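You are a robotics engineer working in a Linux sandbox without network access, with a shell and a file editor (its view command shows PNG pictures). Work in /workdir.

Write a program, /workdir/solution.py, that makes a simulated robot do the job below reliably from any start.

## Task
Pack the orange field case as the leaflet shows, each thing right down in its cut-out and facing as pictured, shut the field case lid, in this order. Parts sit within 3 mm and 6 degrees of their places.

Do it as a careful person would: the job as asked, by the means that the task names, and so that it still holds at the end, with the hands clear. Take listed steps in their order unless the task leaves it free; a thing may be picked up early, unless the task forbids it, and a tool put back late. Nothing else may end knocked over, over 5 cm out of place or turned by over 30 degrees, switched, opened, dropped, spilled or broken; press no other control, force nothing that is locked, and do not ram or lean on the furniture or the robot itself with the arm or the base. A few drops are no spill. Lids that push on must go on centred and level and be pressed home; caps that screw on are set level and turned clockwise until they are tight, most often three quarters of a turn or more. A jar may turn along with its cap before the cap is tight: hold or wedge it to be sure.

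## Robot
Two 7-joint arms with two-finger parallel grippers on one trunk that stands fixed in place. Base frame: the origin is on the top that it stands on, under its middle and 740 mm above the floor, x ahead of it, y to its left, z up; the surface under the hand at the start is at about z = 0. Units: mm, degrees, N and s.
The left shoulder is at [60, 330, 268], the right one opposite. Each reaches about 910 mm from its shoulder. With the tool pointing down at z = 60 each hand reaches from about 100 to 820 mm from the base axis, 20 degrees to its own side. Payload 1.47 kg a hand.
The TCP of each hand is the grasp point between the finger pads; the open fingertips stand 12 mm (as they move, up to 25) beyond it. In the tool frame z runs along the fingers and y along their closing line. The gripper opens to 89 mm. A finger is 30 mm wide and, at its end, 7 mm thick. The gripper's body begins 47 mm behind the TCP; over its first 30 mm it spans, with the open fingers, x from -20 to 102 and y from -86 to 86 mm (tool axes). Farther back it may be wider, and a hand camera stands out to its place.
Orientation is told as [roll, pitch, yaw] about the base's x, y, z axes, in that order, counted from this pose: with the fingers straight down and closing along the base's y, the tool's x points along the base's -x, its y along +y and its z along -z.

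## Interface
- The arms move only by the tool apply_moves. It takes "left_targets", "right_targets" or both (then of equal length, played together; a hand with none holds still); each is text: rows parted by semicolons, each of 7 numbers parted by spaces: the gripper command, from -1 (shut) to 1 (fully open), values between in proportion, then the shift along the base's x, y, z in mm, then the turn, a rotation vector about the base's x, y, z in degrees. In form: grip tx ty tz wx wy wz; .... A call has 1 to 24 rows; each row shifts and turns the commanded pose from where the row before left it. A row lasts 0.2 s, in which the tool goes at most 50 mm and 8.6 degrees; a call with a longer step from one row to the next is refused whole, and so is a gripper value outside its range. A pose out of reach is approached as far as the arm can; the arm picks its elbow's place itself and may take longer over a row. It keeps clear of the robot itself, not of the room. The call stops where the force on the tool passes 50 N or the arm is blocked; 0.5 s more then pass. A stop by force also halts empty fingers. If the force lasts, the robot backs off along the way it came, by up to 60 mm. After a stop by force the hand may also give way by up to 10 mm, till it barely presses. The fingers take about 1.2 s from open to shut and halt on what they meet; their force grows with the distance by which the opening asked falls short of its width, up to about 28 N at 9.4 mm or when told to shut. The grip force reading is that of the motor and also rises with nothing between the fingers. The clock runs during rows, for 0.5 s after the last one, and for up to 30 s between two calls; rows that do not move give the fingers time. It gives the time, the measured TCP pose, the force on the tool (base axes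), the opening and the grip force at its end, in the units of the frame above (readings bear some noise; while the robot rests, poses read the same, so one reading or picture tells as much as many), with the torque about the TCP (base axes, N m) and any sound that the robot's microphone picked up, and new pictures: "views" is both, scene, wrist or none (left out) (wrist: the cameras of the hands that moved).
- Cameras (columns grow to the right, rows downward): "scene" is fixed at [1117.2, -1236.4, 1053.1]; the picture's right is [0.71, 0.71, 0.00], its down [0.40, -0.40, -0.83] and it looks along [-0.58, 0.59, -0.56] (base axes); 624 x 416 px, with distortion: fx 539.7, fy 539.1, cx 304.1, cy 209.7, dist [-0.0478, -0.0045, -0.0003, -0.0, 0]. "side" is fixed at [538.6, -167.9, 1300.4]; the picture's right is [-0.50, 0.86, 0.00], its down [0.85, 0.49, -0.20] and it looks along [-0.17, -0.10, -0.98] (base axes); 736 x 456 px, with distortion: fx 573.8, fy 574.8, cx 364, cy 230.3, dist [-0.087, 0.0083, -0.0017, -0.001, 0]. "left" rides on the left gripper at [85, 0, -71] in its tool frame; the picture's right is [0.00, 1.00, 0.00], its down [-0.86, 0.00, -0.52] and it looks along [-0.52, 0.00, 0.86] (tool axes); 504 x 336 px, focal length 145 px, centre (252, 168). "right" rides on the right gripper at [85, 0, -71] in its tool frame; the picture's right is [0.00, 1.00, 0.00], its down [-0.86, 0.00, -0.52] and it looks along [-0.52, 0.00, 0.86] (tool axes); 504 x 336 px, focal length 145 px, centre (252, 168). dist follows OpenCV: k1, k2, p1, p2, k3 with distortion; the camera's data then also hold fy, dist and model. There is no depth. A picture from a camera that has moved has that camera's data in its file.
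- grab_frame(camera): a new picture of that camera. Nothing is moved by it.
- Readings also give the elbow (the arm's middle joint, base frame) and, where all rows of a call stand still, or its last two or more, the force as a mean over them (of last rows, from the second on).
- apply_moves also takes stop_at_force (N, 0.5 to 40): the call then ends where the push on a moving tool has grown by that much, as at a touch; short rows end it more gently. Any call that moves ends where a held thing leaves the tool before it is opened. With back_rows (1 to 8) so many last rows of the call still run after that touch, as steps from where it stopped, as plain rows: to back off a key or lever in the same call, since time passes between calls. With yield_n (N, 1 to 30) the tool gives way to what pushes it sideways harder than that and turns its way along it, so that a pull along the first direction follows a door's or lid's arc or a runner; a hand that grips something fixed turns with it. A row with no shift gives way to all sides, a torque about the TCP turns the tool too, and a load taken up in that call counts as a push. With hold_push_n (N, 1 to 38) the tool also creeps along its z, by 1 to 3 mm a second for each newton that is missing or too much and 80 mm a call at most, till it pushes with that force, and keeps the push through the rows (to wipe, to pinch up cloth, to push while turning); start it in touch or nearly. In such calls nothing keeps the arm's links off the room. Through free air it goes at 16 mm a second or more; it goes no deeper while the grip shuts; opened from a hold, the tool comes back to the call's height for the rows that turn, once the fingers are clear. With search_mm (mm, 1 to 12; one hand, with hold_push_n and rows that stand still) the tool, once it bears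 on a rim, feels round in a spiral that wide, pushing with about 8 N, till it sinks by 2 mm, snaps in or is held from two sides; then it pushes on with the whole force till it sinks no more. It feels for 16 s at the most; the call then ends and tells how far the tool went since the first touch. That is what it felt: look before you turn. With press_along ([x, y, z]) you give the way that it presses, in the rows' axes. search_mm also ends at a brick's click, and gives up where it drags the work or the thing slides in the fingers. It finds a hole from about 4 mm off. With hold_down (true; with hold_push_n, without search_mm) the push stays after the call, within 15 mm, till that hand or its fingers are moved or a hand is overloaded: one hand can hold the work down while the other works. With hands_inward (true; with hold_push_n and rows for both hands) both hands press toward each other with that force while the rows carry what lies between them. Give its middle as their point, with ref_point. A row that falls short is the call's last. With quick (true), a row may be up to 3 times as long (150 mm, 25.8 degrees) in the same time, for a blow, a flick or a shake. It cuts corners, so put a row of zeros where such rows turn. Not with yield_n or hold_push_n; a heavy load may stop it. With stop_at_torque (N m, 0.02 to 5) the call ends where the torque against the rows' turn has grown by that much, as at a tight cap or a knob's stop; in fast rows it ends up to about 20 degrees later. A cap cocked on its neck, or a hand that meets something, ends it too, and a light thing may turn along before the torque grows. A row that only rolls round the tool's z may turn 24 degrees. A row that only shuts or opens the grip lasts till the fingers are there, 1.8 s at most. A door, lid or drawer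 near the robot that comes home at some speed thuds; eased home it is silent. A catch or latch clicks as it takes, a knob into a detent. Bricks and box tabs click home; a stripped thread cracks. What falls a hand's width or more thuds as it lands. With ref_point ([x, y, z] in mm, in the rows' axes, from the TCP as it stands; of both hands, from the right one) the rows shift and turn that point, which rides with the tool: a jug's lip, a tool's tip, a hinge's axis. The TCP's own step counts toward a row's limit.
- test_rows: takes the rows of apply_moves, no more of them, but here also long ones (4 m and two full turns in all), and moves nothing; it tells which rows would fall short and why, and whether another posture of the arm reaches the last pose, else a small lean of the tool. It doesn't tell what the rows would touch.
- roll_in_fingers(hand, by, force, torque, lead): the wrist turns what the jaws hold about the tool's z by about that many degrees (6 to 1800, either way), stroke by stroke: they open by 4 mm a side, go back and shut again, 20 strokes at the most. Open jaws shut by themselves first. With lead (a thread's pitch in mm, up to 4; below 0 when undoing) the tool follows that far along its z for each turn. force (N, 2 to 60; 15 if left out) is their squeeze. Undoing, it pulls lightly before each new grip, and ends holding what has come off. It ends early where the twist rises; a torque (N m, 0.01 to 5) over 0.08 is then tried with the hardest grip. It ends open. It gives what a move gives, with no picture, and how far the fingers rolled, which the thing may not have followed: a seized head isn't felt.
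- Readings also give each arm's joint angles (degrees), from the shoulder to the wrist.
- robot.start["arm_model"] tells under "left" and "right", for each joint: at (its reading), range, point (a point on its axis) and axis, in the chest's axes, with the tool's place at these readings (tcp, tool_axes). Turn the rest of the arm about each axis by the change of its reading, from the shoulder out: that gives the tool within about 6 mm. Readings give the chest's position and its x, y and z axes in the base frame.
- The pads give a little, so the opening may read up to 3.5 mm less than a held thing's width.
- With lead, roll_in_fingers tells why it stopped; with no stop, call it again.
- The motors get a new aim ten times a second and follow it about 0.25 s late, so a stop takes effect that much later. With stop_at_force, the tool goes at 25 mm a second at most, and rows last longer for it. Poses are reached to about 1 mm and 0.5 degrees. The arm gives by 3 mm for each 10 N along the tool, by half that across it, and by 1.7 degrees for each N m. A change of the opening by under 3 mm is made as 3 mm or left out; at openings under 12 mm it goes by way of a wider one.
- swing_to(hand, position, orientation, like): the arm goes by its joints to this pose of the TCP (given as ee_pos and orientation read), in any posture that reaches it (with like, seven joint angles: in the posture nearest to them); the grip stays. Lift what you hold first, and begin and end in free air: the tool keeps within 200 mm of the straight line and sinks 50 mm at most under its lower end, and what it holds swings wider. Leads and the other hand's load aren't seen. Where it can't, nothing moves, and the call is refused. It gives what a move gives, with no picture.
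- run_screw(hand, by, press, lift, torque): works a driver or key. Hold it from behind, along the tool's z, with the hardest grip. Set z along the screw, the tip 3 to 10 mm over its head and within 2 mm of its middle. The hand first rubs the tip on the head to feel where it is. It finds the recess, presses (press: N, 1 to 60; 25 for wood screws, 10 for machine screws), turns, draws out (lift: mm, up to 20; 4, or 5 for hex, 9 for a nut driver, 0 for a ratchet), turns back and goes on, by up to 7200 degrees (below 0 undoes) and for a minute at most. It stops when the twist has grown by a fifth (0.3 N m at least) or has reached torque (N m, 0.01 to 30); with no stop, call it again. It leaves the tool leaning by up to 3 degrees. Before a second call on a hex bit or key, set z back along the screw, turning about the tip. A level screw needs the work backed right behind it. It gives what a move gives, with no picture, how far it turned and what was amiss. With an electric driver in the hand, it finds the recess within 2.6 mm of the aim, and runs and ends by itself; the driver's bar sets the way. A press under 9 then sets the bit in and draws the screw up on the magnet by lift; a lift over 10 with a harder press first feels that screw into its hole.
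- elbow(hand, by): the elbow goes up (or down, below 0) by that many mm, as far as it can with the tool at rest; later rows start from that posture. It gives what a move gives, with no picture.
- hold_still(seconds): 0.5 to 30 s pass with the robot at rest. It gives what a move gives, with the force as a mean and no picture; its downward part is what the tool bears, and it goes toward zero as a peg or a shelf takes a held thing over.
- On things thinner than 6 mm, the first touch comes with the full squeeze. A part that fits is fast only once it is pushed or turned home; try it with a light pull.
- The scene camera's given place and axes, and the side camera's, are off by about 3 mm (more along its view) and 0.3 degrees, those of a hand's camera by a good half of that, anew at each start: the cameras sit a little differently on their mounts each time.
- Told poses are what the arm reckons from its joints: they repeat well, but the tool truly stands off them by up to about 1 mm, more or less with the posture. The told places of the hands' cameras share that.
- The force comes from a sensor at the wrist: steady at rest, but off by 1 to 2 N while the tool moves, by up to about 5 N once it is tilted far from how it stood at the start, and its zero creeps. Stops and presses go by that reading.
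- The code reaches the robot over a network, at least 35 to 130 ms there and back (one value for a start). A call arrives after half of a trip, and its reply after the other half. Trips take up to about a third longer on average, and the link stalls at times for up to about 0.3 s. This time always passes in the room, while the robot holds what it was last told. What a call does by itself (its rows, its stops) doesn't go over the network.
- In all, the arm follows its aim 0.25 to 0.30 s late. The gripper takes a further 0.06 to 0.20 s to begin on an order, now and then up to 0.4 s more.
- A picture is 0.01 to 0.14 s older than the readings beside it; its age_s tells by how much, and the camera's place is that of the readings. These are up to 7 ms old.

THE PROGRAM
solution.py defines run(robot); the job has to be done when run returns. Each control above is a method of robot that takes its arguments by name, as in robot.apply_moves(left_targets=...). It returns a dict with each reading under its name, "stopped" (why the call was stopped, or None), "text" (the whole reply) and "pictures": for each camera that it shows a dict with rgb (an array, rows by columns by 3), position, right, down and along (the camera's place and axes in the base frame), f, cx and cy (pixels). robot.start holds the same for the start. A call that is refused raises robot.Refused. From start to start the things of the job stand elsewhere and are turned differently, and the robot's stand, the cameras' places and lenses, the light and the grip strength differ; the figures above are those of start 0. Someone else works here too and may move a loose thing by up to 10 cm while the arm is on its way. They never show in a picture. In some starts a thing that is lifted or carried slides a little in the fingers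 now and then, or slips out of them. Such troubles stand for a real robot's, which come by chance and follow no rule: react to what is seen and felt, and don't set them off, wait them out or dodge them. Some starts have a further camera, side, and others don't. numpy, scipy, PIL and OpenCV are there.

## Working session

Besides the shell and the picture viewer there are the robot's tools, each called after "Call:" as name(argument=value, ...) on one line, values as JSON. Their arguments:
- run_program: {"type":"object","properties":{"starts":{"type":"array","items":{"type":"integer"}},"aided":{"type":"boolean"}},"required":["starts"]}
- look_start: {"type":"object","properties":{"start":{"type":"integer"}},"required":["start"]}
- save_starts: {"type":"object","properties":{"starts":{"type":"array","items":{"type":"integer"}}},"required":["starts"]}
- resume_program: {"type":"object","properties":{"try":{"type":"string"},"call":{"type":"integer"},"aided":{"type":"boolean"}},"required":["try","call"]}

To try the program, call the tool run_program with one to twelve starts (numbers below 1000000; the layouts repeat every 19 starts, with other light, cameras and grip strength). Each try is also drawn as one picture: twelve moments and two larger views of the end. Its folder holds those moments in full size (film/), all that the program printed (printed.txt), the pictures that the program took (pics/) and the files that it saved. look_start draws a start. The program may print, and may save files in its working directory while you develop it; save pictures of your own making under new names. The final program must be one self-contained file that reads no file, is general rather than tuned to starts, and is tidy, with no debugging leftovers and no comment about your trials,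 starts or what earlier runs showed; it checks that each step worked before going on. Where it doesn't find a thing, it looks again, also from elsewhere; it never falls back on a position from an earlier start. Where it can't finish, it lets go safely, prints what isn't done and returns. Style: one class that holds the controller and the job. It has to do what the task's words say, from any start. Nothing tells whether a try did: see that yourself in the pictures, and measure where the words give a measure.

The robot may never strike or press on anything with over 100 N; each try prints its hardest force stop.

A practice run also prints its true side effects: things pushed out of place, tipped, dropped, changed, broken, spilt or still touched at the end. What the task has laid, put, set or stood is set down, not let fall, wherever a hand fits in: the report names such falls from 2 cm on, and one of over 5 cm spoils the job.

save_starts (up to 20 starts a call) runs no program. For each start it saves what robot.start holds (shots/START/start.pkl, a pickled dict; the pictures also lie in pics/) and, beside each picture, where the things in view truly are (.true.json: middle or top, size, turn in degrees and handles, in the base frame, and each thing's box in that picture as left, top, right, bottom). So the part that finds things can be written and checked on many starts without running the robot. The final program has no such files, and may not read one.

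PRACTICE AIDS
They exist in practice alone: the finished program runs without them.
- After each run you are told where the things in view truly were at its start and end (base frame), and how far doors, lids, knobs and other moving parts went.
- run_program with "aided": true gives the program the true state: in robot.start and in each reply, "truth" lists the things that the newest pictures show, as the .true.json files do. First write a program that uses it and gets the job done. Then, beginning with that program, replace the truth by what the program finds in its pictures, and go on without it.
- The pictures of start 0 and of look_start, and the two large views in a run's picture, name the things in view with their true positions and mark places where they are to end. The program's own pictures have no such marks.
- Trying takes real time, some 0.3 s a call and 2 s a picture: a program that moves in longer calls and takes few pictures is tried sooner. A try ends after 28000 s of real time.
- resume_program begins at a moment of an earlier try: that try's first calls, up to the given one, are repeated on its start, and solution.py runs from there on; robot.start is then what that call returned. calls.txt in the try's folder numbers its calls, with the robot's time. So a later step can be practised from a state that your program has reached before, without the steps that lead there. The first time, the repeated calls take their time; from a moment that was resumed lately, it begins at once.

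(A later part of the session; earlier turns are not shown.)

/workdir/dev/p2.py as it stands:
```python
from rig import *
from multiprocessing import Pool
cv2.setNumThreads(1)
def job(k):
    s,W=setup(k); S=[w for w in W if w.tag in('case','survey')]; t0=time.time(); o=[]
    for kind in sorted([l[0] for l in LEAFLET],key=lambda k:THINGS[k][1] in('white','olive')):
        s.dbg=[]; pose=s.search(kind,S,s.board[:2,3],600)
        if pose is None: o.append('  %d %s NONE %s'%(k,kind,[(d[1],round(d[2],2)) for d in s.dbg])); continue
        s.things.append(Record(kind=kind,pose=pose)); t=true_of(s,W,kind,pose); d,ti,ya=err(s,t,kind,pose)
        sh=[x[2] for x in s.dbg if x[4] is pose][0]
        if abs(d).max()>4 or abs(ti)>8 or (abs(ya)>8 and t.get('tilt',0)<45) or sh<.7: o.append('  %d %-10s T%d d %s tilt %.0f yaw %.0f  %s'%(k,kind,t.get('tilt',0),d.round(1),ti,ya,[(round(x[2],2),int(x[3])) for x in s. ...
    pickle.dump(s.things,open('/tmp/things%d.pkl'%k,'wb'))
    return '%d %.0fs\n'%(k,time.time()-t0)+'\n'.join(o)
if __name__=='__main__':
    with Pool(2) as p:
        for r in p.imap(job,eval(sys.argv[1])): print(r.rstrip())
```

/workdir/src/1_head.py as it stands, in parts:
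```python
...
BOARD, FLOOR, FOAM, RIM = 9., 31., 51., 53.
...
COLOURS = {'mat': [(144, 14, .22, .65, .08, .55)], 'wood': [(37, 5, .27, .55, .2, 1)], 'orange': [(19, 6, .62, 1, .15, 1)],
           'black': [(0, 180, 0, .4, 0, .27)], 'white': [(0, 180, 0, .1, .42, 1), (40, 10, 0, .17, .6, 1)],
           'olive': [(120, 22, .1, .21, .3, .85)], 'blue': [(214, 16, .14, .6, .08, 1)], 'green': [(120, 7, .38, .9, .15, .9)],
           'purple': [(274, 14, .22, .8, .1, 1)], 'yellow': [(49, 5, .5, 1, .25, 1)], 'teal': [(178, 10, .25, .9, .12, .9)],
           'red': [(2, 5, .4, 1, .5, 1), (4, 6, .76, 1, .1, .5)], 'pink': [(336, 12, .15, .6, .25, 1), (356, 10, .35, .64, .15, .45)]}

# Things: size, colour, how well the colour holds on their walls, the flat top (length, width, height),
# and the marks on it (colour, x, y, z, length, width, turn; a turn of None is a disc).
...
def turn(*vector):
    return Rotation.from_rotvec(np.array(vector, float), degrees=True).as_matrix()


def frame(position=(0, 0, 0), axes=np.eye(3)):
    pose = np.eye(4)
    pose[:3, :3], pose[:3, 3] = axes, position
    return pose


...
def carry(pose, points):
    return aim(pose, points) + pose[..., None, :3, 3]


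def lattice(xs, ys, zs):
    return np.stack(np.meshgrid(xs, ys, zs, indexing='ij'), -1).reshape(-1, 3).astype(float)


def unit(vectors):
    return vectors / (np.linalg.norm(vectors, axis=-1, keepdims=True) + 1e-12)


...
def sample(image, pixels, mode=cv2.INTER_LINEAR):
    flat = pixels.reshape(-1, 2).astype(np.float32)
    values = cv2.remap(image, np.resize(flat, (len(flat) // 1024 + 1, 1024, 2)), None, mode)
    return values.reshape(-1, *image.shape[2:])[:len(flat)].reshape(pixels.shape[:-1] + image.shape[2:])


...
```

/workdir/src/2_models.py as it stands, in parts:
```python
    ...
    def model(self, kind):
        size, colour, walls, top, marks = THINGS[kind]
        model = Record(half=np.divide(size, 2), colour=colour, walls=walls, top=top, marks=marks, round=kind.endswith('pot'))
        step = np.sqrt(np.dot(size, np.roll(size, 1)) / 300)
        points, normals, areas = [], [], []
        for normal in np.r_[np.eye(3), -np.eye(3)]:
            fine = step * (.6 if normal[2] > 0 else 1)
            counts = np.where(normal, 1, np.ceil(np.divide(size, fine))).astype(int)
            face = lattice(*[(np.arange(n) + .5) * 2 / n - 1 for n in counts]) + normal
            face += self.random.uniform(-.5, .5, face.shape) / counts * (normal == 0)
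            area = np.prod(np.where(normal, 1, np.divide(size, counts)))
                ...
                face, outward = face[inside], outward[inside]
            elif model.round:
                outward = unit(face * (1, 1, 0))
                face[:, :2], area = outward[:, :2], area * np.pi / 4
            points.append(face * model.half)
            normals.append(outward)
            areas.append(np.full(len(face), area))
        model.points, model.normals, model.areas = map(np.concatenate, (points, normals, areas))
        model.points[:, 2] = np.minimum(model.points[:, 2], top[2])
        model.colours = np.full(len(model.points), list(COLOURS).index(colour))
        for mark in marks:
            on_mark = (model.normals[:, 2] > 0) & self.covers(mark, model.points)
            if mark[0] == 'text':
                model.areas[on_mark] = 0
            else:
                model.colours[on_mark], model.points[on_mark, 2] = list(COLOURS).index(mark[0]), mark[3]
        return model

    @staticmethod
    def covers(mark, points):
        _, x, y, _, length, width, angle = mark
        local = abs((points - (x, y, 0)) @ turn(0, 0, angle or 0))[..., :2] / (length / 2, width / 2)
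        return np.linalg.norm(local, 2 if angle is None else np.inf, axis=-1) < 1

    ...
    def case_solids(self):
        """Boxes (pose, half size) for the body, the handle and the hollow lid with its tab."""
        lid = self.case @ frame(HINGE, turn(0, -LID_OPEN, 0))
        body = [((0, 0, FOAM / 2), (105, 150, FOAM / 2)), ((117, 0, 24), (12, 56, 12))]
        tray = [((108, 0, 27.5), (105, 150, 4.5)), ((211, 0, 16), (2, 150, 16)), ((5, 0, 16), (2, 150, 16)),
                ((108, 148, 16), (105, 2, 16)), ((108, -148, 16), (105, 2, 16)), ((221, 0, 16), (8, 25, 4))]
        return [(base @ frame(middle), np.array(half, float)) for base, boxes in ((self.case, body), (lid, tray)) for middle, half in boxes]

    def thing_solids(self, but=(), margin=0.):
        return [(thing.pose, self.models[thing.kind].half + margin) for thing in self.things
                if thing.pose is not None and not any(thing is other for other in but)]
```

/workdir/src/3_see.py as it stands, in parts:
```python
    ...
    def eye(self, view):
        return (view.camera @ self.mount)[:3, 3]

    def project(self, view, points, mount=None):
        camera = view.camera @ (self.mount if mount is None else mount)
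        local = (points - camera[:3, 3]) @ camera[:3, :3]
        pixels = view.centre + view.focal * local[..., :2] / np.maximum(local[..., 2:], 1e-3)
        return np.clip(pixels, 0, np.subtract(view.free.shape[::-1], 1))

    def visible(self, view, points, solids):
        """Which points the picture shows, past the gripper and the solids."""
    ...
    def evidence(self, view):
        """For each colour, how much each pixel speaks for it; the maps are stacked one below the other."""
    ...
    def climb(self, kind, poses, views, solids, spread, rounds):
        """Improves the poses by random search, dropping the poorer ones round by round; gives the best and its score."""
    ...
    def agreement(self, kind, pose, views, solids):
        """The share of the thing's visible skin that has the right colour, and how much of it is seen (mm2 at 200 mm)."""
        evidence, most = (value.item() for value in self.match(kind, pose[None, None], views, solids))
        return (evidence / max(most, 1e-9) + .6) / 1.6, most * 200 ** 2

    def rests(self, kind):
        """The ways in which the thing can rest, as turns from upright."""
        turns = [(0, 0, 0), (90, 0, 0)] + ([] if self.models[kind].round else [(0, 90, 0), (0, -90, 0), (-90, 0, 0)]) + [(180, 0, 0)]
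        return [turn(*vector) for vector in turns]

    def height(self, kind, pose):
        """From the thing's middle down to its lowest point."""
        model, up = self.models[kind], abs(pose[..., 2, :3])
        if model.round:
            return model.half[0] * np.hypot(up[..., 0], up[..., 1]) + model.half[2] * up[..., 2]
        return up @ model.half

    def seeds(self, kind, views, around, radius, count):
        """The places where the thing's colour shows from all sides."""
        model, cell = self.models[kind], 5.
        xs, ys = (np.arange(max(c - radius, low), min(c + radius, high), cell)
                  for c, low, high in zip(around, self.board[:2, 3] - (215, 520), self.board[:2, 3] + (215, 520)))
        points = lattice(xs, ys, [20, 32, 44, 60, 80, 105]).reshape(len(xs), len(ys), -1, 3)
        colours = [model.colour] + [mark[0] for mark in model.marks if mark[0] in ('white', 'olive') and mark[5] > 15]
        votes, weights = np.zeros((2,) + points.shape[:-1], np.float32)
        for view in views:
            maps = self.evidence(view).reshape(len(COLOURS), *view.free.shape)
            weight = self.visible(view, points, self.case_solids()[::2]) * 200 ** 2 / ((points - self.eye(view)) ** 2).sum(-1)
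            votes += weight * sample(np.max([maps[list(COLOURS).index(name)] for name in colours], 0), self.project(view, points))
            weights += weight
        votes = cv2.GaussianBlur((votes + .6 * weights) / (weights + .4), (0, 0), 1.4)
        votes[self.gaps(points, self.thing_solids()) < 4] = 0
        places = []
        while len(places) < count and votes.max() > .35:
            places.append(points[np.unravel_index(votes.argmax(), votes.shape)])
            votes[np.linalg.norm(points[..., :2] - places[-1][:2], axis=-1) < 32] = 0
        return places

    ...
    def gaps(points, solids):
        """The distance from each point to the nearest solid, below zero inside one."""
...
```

```bash
cd /workdir/src; python - <<'E'
s=open('1_head.py').read()
a=s.index('# Things: size'); b=s.index('DOWN =')
s=s[:a]+'''# Things: size, how well their colour holds on their walls, and the patches on their tops, the flat top itself
# first (colour, x, y, z, length, width, turn; a turn of None is a disc).
PROPELLER = [('white', 21.2, 1, 18.5, 33.5, 7.4, 4), ('white', -21.2, -1, 18.5, 33.5, 7.4, 4), ('white', 0, 0, 18.5, 5.6, 5.6, None)]
THINGS = {
    'drone': ((120, 55, 38), 0, [('olive', -2.5, 0, 16, 107, 33, 0), ('white', -8, 0, 19, 74.6, 18, 0),
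                                 ('black', -17.5, 21, 18, 50, 8, 0), ('black', -17.5, -21, 18, 50, 8, 0)]),
    'pack': ((74, 19, 35), .5, [('blue', 0, 0, 17, 72.5, 18, 0), ('white', 32.5, 0, 17.5, 9, 12, 0), ('text', -13, 0, 17, 34, 7, 0)]),
    'hub': ((96, 22, 36), 0, [('white', 0, 0, 18, 93.5, 19.5, 0)] + [('black', x, 0, 18, 11.5, 4.6, 0) for x in (-33, -11, 11, 33)]),
    'camera': ((44, 28, 41), 0, [('white', 0, 0, 17.5, 42.5, 26.7, 0), ('black', 8, 0, 20.5, 18, 18, None), ('red', -13, 0, 18.7, 6.5, 6.5, None)]),
    'checker': ((52, 26, 36), 1, [('yellow', 0, 0, 17, 51, 25.5, 0), ('olive', 7, 0, 17.5, 30, 16, 0), ('black', -17, 0, 18, 8, 8, None)]),
    **{colour + ' box': ((104, 22, 37), 1, [(colour, 0, 0, 18, 102.5, 21.3, 0)] + PROPELLER) for colour in ('green', 'purple')},
    **{colour + ' pot': ((28, 28, 38), 1, [(colour, 0, 0, 18.5, 27, 27, None), ('text', 0, 0, 19, 18, 6, 0)]) for colour in ('red', 'teal', 'pink')}}

'''+s[b:]
open('1_head.py','w').write(s)
s=open('2_models.py').read()
s=s.replace("size, colour, walls, top, marks = THINGS[kind]","size, walls, marks = THINGS[kind]").replace("colour=colour, walls=walls, top=top, marks=marks","colour=marks[0][0], walls=walls, marks=marks")
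a=s.index('        model.points[:, 2] = np.min'); b=s.index('        return model')
s=s[:a]+'''        model.points[:, 2] = np.minimum(model.points[:, 2], marks[0][3])
        model.colours = np.full(len(model.points), list(COLOURS).index(model.colour))
        known = model.normals[:, 2] <= 0
        for mark in marks:
            on_mark = (model.normals[:, 2] > 0) & self.covers(mark, model.points)
            known[on_mark] = mark[0] != 'text'
            if mark[0] != 'text':
                model.colours[on_mark], model.points[on_mark, 2] = list(COLOURS).index(mark[0]), mark[3]
        model.areas *= known
'''+s[b:]
s=s.replace('''    def thing_solids''','''    def room_solids(self):
        """The robot's bases and pole, and the space in which the leaflet leans."""
        bases = [(frame((60, y, 130)), np.array((62., 62, 130))) for y in (-330, 330)]
        return bases + [(frame((30, 0, 300)), np.array((45., 45, 300))),
                        (self.board @ frame((-330, -385, 90), turn(0, -29, 0)), np.array((83., 245, 170)))]

    def thing_solids''')
open('2_models.py','w').write(s)
s=open('3_see.py').read()
a=s.index('    def seeds'); b=s.index('    @staticmethod\n    def gaps')
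s=s[:a]+'''    def seeds(self, kind, views, around, radius):
        """Yields the places where the thing's colour shows from all sides, the likeliest first."""
        model, cell = self.models[kind], 5.
        xs, ys = (np.arange(max(middle - radius, low), min(middle + radius, high), cell)
                  for middle, low, high in zip(around, self.board[:2, 3] - (215, 520), self.board[:2, 3] + (215, 520)))
        heights = [15] if model.walls else np.unique(2 * model.half)
        points = lattice(xs, ys, heights).reshape(len(xs), len(ys), -1, 3)
        points[..., 2] += self.ground(points)
        colours = {list(COLOURS).index(mark[0]) for mark in model.marks if mark[5] > 15 and mark[0] != 'black'}
        votes, weights = np.zeros((2,) + points.shape[:-1], np.float32)
        for view in views:
            image = self.evidence(view).reshape(len(COLOURS), *view.free.shape)[list(colours)].max(0)
            weight = self.visible(view, points, self.case_solids()[:3]) * 200 ** 2 / ((points - self.eye(view)) ** 2).sum(-1)
            votes += weight * (sample(image, self.project(view, points)) + .6)
            weights += weight
        votes = cv2.GaussianBlur(votes / (weights + .4), (0, 0), 1.4).reshape(votes.shape)
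        votes[(self.gaps(points, self.thing_solids()) < 6) | (self.gaps(points, self.room_solids()) < 12)] = 0
        while votes.max() > .3:
            place = points[np.unravel_index(votes.argmax(), votes.shape)]
            votes[np.linalg.norm(points[..., :2] - place[:2], axis=-1) < 25 + .3 * model.half[0]] = 0
            yield place

    def halo(self, kind, pose, views, solids):
        """The share of the thing's colour in what lies around it."""
        model, inside, around = self.models[kind], 0., 1e-9
        corners = carry(pose, lattice(*[(-half - 1, half + 1) for half in model.half]))
        for view in views:
            hull = cv2.convexHull(self.project(view, corners).astype(np.float32))[:, 0]
            border = np.concatenate([np.linspace(a, b, int(np.linalg.norm(b - a) / 2) + 1, False) for a, b in zip(hull, np.roll(hull, 1, 0))])
            pixels = np.clip(border + 3 * unit(border - hull.mean(0)), 0, np.subtract(view.free.shape[::-1], 1))
            inside += (sample(self.evidence(view), pixels + (0, list(COLOURS).index(model.colour) * len(view.free))) > .1).sum()
            around += sample(view.free, pixels).sum()
        return inside / around

    def search(self, kind, views, around, radius):
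        """The best pose for a thing of this kind that isn't known yet, or None."""
        model, best, solids = self.models[kind], (0, None), self.case_solids() + self.thing_solids(margin=2)
        for _, seed in zip(range(6), self.seeds(kind, views, around, radius)):
            near = sorted((view for view in views if self.visible(view, seed[None], solids[:3])[0]),
                          key=lambda view: np.linalg.norm(self.eye(view) - seed))[:4]
            poses = np.array([frame(seed, turn(0, 0, yaw) @ axes) for axes in self.rests(kind) for yaw in range(0, 360, 24)])
            poses[:, 2, 3] = self.ground(seed) + self.height(kind, poses)
            nearby = [solid for solid in solids if self.gaps(seed, [solid]) < 130]
            pose, _ = self.climb(kind, poses, near, nearby, (.3 * model.half[0] + 3,) * 2 + (3, 4, 4, 9), 10)
            share, seen = self.agreement(kind, pose, near, nearby)
            halo = self.halo(kind, pose, near, nearby) if model.colour == 'white' else 0
            area = seen / sum(200 ** 2 / ((self.eye(view) - seed) ** 2).sum() for view in near) if near else 0
            self.dbg.append((kind, seed, share, area, pose, halo))
            if (share - 2 * halo - .55) * area > best[0]:
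                best = (share - 2 * halo - .55) * area, pose
            if share > .8 and model.colour != 'white':
                break
        return best[1]

    def ground(self, points):
        """The height of what lies under each point: foam, board or table."""
        within = [(abs((points - pose[:3, 3]) @ pose[:3, :2]) < half).all(-1) for pose, half in ((self.case, (105, 150)), (self.board, (140, 390)))]
        return np.select(within, [FOAM, BOARD])

'''+s[b:]
open('3_see.py','w').write(s)
s=open('../dev/p2.py').read()
s=s.replace("(round(x[2],2),int(x[3]))","(round(x[2],2),int(x[3]),round(float(x[5]),2))").replace("(d[1],round(d[2],2))","(d[1].round().tolist(),round(d[2],2),round(float(d[5]),2))").replace("key=lambda k:THINGS[k][1] in('white','olive')","key=lambda k:THINGS[k][1]==0")
open('../dev/p2.py','w').write(s)
E
cd ../dev; export OMP_NUM_THREADS=1 OPENBLAS_NUM_THREADS=1; python p2.py "range(19)"
```

```text
0 41s
  0 teal pot   T0 d [-3.6 -1.1 -4.8] tilt 170 yaw 0  [(0.77, 1084, 0.0), (0.77, 1166, 0.0)]
  0 pink pot   T0 d [-0.3  0.5 -0.3] tilt 179 yaw 0  [(0.81, 1023, 0.0)]
  0 hub        T0 d [-167.8  144.4   28.3] tilt 85 yaw -58  [(0.89, 1283, 0.39), (0.92, 2102, 0.31), (0.87, 1963, 0.06), (0.94, 1516, 0.33), (0.86, 2506, 0.1), (0.95, 1711, 0.35)]
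  0 camera NONE [([129.0, -575.0, 41.0], 1.0, 0.54), ([229.0, -535.0, 50.0], 0.83, 0.18), ([229.0, -500.0, 50.0], 0.81, 0.17), ([129.0, -695.0, 44.0], 1.0, 0.47), ([289.0, -305.0, 79.0], 0.85, 0.25), ([139.0, -725.0, 44.0], 1.0, 0.49)]
1 42s
  1 teal pot   T0 d [-0.5 -0.   1. ] tilt 177 yaw 0  [(0.82, 1107, 0.0)]
  1 pink pot   T0 d [0.5 0.6 3.9] tilt 177 yaw 0  [(0.89, 882, 0.0)]
  1 drone      T7 d [ 1.3  0.7 -0. ] tilt -4 yaw 5  [(0.37, 0, 0.0), (0.37, 0, 0.0), (0.67, 3010, 0.0), (0.66, 3267, 0.0), (0.47, 1112, 0.0), (0.37, 0, 0.0)]
  1 camera     T90 d [-244.7 -806.    14.6] tilt 84 yaw 132  [(1.0, 1351, 0.62), (0.88, 1458, 0.24), (1.0, 1231, 0.46), (0.99, 1454, 0.57), (0.84, 750, 0.12), (0.95, 1362, 0.26)]
2 43s
  2 teal pot   T90 d [-6.6  0.2 -3. ] tilt 8 yaw 0  [(0.76, 1127, 0.0), (0.72, 1053, 0.0), (0.77, 1249, 0.0)]
  2 pink pot   T0 d [-0.4  0.   3.5] tilt 179 yaw 0  [(0.93, 1041, 0.0)]
  2 drone      T0 d [-1.6  0.8 -1.3] tilt 8 yaw -2  [(0.69, 2736, 0.0), (0.37, 0, 0.0), (0.7, 3142, 0.0), (0.71, 2542, 0.0), (0.37, 0, 0.0), (0.37, 0, 0.0)]
  2 camera     T0 d [-0.4  2.4 -1.8] tilt 83 yaw 1  [(0.88, 1267, 0.21), (0.76, 1124, 0.03), (0.81, 843, 0.17), (0.92, 1312, 0.29), (0.9, 666, 0.15), (0.86, 1091, 0.19)]
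3 40s
  3 red pot    T0 d [-1.9  1.  -3.5] tilt 173 yaw 0  [(0.77, 1013, 0.0), (0.74, 1138, 0.0)]
  3 teal pot   T0 d [-0.   0.6  1.8] tilt 179 yaw 0  [(0.87, 1121, 0.0)]
  3 drone      T0 d [-0.4  0.   1.3] tilt 8 yaw -2  [(0.0, 6, 0.0), (0.74, 2636, 0.0), (0.72, 3208, 0.0), (0.37, 0, 0.0), (0.74, 2486, 0.0), (0.37, 0, 0.0)]
  3 hub        T0 d [-179.5  266.7   27.9] tilt 94 yaw 85  [(0.94, 1442, 0.41), (0.87, 1936, 0.06), (0.9, 1060, 0.36), (0.95, 2085, 0.37), (0.86, 2605, 0.18), (0.99, 1652, 0.52)]
  3 camera NONE [([235.0, -660.0, 41.0], 1.0, 0.52), ([230.0, -550.0, 41.0], 0.99, 0.39), ([235.0, -695.0, 28.0], 0.99, 0.64), ([390.0, -305.0, 79.0], 0.86, 0.27), ([245.0, -745.0, 28.0], 0.99, 0.41), ([335.0, -500.0, 53.0], 0.89, 0.17)]
4 35s
  4 red pot    T0 d [1. 0. 0.] tilt 175 yaw 0  [(0.79, 905, 0.0)]
  4 teal pot   T0 d [ 0.1 -0.9  0.7] tilt 178 yaw 0  [(0.88, 1093, 0.0)]
  4 pink pot   T0 d [ 0.1 -0.4  0.1] tilt 177 yaw 0  [(0.93, 1097, 0.0)]
  4 drone      T0 d [-3.9  3.7 -9.8] tilt 3 yaw -2  [(0.74, 2627, 0.0), (0.72, 2646, 0.0), (0.71, 2817, 0.0), (0.73, 2753, 0.0), (0.37, 0, 0.0), (0.37, 0, 0.0)]
  4 hub        T0 d [-180.3  238.6   30.3] tilt 91 yaw -73  [(0.81, 1345, 0.04), (0.81, 1587, 0.07), (0.87, 2289, 0.06), (0.97, 609, 0.35), (0.52, 2429, 0.09), (0.88, 2569, 0.1)]
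  4 camera     T19 d [-0.1 -1.4 -9.7] tilt 78 yaw -7  [(0.85, 815, 0.11), (0.74, 1571, 0.07), (0.86, 797, 0.18), (0.87, 1063, 0.24), (0.85, 751, 0.19), (0.74, 1082, 0.17)]
5 34s
  5 green box  T90 d [-0.5 -1.5  6.3] tilt 84 yaw 1  [(0.87, 3796, 0.0)]
  5 teal pot   T0 d [-0.7 -0.9  0.4] tilt 178 yaw 0  [(0.84, 1020, 0.0)]
  5 pink pot   T0 d [0.6 0.1 1.3] tilt 176 yaw 0  [(0.9, 1003, 0.0)]
  5 drone      T0 d [-1.7  0.3 -4.2] tilt 3 yaw 1  [(0.74, 2664, 0.0), (0.74, 2931, 0.0), (0.37, 0, 0.0), (0.0, 35, 0.0), (0.75, 2646, 0.0), (0.37, 0, 0.0)]
  5 hub        T0 d [-171.3  158.1   32.4] tilt 84 yaw 18  [(0.6, 738, 0.1), (0.84, 2360, 0.11), (0.95, 707, 0.31), (0.91, 1589, 0.31), (0.95, 686, 0.33), (0.83, 1920, 0.12)]
  5 camera     T0 d [ 2.6  0.3 -2.4] tilt 90 yaw -0  [(0.85, 817, 0.14), (0.86, 799, 0.18), (0.73, 1144, 0.02), (0.89, 1081, 0.22), (0.74, 985, 0.15), (0.82, 738, 0.24)]
6 55s
  6 pack       T0 d [-0.4  2.4 -1.6] tilt 9 yaw -0  [(0.77, 1575, 0.0), (0.76, 1623, 0.0), (0.77, 1562, 0.0), (0.74, 1737, 0.0), (0.66, 1787, 0.0), (0.77, 1623, 0.0)]
  6 teal pot   T0 d [ 2.3  1.2 -1.1] tilt 171 yaw 0  [(0.62, 911, 0.0)]
  6 pink pot   T0 d [-0.   0.3  0.7] tilt 177 yaw 0  [(0.92, 873, 0.0)]
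  6 drone      T0 d [ 1.2 -0.1  1.5] tilt 9 yaw 3  [(0.73, 2742, 0.0), (0.43, 2174, 0.0), (0.71, 3183, 0.0), (0.37, 0, 0.0), (0.0, 2, 0.0), (0.42, 846, 0.0)]
  6 hub        T0 d [-2.8 -0.5  0.8] tilt 168 yaw 0  [(0.95, 1897, 0.32), (0.82, 1166, 0.3), (0.85, 2477, 0.13), (0.95, 1452, 0.39), (0.83, 365, 0.1), (0.95, 1535, 0.04)]
  6 camera     T0 d [ 0.7  0.4 -4.9] tilt 177 yaw -176  [(0.99, 1226, 0.52), (0.83, 899, 0.25), (0.99, 1270, 0.49), (0.86, 876, 0.0), (0.83, 1234, 0.29), (0.99, 817, 0.49)]
7 73s
  7 teal pot   T0 d [-0.2 -1.   1.4] tilt 177 yaw 0  [(0.81, 929, 0.0)]
  7 pink pot   T0 d [ 0.4 -0.5  1.5] tilt 178 yaw 0  [(0.81, 1068, 0.0)]
  7 hub        T10 d [-201.6  149.6   34.8] tilt 88 yaw -40  [(0.84, 2551, 0.06), (0.51, 1949, 0.09), (0.98, 740, 0.41), (0.87, 1977, 0.17), (0.96, 352, 0.34), (0.96, 1456, 0.4)]
  7 camera     T13 d [ 0.3 -2.5 -3.1] tilt 73 yaw -178  [(0.88, 810, 0.23), (0.84, 865, 0.22), (0.82, 1166, 0.28), (0.68, 1552, 0.0), (0.89, 1282, 0.35), (0.73, 1008, 0.11)]
8 42s
  8 green box  T0 d [-0.2 -0.4  0.2] tilt 1 yaw -1  [(0.66, 3813, 0.0), (0.68, 3835, 0.0), (0.67, 4230, 0.0)]
  8 red pot    T0 d [-1.2  1.3 -3.3] tilt 176 yaw 0  [(0.75, 1040, 0.0), (0.73, 1206, 0.0), (0.47, 564, 0.0), (0.47, 495, 0.0), (0.54, 184, 0.0)]
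  8 hub        T11 d [-198.5  201.8   34.4] tilt 83 yaw -32  [(0.99, 1024, 0.52), (0.84, 2470, 0.05), (0.98, 1698, 0.53), (0.97, 1104, 0.59), (0.88, 710, 0.28), (0.43, 1607, 0.09)]
  8 camera     T0 d [ 1.   0.8 -3.8] tilt 176 yaw 4  [(0.99, 1144, 0.49), (0.82, 828, 0.11), (0.86, 925, 0.0), (0.84, 796, 0.13), (0.85, 1049, 0.22), (0.98, 1181, 0.45)]
9 37s
  9 red pot    T0 d [0.4 0.  0.9] tilt 177 yaw 0  [(0.75, 896, 0.0)]
  9 pink pot   T0 d [ 0.4 -0.1  0.5] tilt 180 yaw 0  [(0.91, 1042, 0.0)]
  9 hub        T0 d [-167.8  277.2   28.7] tilt 93 yaw 9  [(0.95, 989, 0.37), (0.87, 2401, 0.05), (0.43, 1876, 0.1), (0.86, 2561, 0.09), (0.86, 1458, 0.32), (0.92, 1518, 0.39)]
10 42s
  10 red pot    T0 d [-1.7  0.3 -2.6] tilt 178 yaw 0  [(0.8, 1000, 0.0), (0.75, 1284, 0.0), (0.78, 1090, 0.0)]
  10 pink pot   T0 d [ 0.5 -0.1  1.4] tilt 177 yaw 0  [(0.89, 964, 0.0)]
  10 hub        T0 d [-169.9  221.8   30.9] tilt 93 yaw -61  [(0.87, 2399, 0.07), (0.94, 1091, 0.31), (0.47, 2635, 0.05), (0.98, 1301, 0.56), (0.94, 1607, 0.06), (0.98, 1098, 0.41)]
11 62s
  11 green box  T0 d [-0.  -0.5 -0.3] tilt 3 yaw 2  [(0.7, 3808, 0.0), (0.71, 3870, 0.0), (0.7, 4242, 0.0), (0.69, 4081, 0.0)]
  11 red pot    T0 d [-1.3  0.8 -2.6] tilt 175 yaw 0  [(0.75, 1060, 0.0), (0.75, 1221, 0.0), (0.52, 399, 0.0), (0.56, 696, 0.0)]
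  11 pink pot   T0 d [-0.5  0.7  1.4] tilt 177 yaw 0  [(0.93, 933, 0.0)]
  11 hub        T0 d [-165.9  286.    32.6] tilt 97 yaw -64  [(0.87, 1330, 0.29), (0.83, 2552, 0.06), (1.0, 1660, 0.63), (0.48, 1175, 0.08), (0.93, 654, 0.35), (0.99, 1383, 0.38)]
12 54s
  12 teal pot   T0 d [0.2 0.2 0.7] tilt 178 yaw 0  [(0.88, 1000, 0.0)]
  12 pink pot   T0 d [-0.  -1.   0.3] tilt 179 yaw 0  [(0.88, 1069, 0.0)]
  12 hub        T0 d [-166.2  298.3   28.7] tilt 85 yaw 0  [(0.97, 1846, 0.49), (0.94, 1518, 0.38), (0.86, 1916, 0.07), (0.92, 1934, 0.41), (0.92, 1098, 0.4), (0.93, 2266, 0.39)]
  12 camera     T0 d [ 0.6  0.3 -5.2] tilt 179 yaw 180  [(0.99, 1273, 0.44), (0.87, 755, 0.16), (1.0, 1055, 0.49), (1.0, 1365, 0.49), (0.98, 939, 0.52), (0.79, 913, 0.0)]
13 59s
  13 red pot    T0 d [-0.3  0.5  0.5] tilt 180 yaw 0  [(0.78, 874, 0.0), (0.57, 435, 0.0)]
  13 teal pot   T0 d [-1.1  0.4  1.3] tilt 178 yaw 0  [(0.81, 1037, 0.0)]
  13 pink pot   T0 d [-0.4 -0.3  1. ] tilt 178 yaw 0  [(0.88, 1083, 0.0)]
  13 hub        T13 d [-197.2  207.9   32.6] tilt 71 yaw 32  [(0.97, 970, 0.49), (0.83, 2406, 0.05), (0.95, 443, 0.38), (0.92, 1244, 0.41), (0.84, 1944, 0.07), (0.45, 1372, 0.07)]
14 48s
  14 red pot    T0 d [ 0.1 -0.6  0.1] tilt 177 yaw 0  [(0.78, 1086, 0.0)]
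  14 pink pot   T0 d [0.1 0.7 0.4] tilt 175 yaw 0  [(0.94, 958, 0.0)]
  14 hub        T0 d [-204.6  254.6   41.6] tilt 86 yaw -1  [(0.94, 1058, 0.57), (0.86, 2436, 0.07), (0.44, 2656, 0.0), (0.85, 1494, 0.35), (0.82, 486, 0.39), (0.93, 1685, 0.4)]
15 50s
  15 green box  T11 d [ 1.1  3.  -5.1] tilt -8 yaw 1  [(0.82, 2637, 0.0)]
  15 red pot    T0 d [-0.9  0.1 -0.6] tilt 177 yaw 0  [(0.77, 1045, 0.0), (0.77, 1149, 0.0)]
  15 pink pot   T0 d [-0.2  0.3  1.7] tilt 179 yaw 0  [(0.94, 1051, 0.0)]
  15 hub        T0 d [-156.   214.5   30.9] tilt 86 yaw -70  [(0.86, 2392, 0.13), (0.92, 701, 0.27), (0.53, 2010, 0.06), (0.94, 1380, 0.36), (0.84, 2057, 0.09), (1.0, 1493, 0.71)]
  15 camera     T15 d [-1.8 -2.5 -5.1] tilt 76 yaw 3  [(0.87, 827, 0.22), (0.75, 1543, 0.03), (0.86, 847, 0.23), (0.87, 1099, 0.25), (0.76, 1045, 0.13), (0.84, 858, 0.25)]
16 60s
  16 green box  T0 d [-0.2 -1.2 -1. ] tilt 2 yaw 1  [(0.68, 3944, 0.0), (0.69, 3974, 0.0), (0.69, 4143, 0.0), (0.69, 4256, 0.0), (0.61, 4721, 0.0)]
  16 red pot    T0 d [1.  0.8 1.2] tilt 176 yaw 0  [(0.75, 899, 0.0), (0.49, 352, 0.0)]
  16 teal pot   T0 d [ -1.5   3.4 -12.7] tilt 175 yaw 0  [(0.74, 953, 0.0), (0.74, 974, 0.0)]
  16 pink pot   T0 d [-0.1  0.   0.9] tilt 177 yaw 0  [(0.91, 1054, 0.0)]
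  16 hub        T11 d [-202.7  245.4   28.6] tilt 80 yaw 35  [(0.99, 1915, 0.62), (0.68, 1729, 0.03), (0.96, 779, 0.49), (0.89, 2217, 0.05), (0.93, 1781, 0.34), (1.0, 1970, 0.65)]
17 41s
  17 green box  T0 d [0.7 0.5 1.5] tilt 3 yaw 2  [(0.7, 2769, 0.0), (0.68, 2892, 0.0), (0.62, 4825, 0.0)]
  17 red pot    T0 d [ 0.7  0.7 -3.3] tilt 179 yaw 0  [(0.75, 1019, 0.0), (0.73, 1128, 0.0)]
  17 teal pot   T0 d [ 0.3 -1.5  0.8] tilt 176 yaw 0  [(0.85, 1089, 0.0)]
  17 drone      T0 d [2.5 0.3 1.1] tilt 2 yaw 0  [(0.7, 2616, 0.0), (0.0, 15, 0.0), (0.37, 0, 0.0), (0.37, 0, 0.0), (0.37, 0, 0.0), (0.37, 0, 0.0)]
  17 hub        T0 d [-1.5 -2.  -0.8] tilt 178 yaw -0  [(0.76, 1593, 0.12), (0.94, 1602, 0.38), (0.88, 2362, 0.12), (0.95, 965, 0.47), (0.99, 1781, 0.58), (0.94, 1594, 0.04)]
18 47s
  18 teal pot   T0 d [-0.2 -1.2  0.4] tilt 177 yaw 0  [(0.82, 1023, 0.0)]
  18 pink pot   T0 d [-0.2 -0.2  0.4] tilt 177 yaw 0  [(0.89, 1074, 0.0)]
  18 hub        T0 d [-1.2  0.7 -1.1] tilt 179 yaw 1  [(0.86, 2420, 0.06), (0.86, 493, 0.08), (0.96, 1553, 0.0), (0.97, 572, 0.35), (0.93, 1608, 0.0), (0.99, 887, 0.53)]
  18 camera     T0 d [-1.2  0.2 -5. ] tilt 174 yaw 178  [(0.87, 734, 0.14), (0.89, 793, 0.18), (0.84, 942, 0.0), (0.83, 1183, 0.27), (0.75, 943, 0.23), (0.75, 942, 0.13)]
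```

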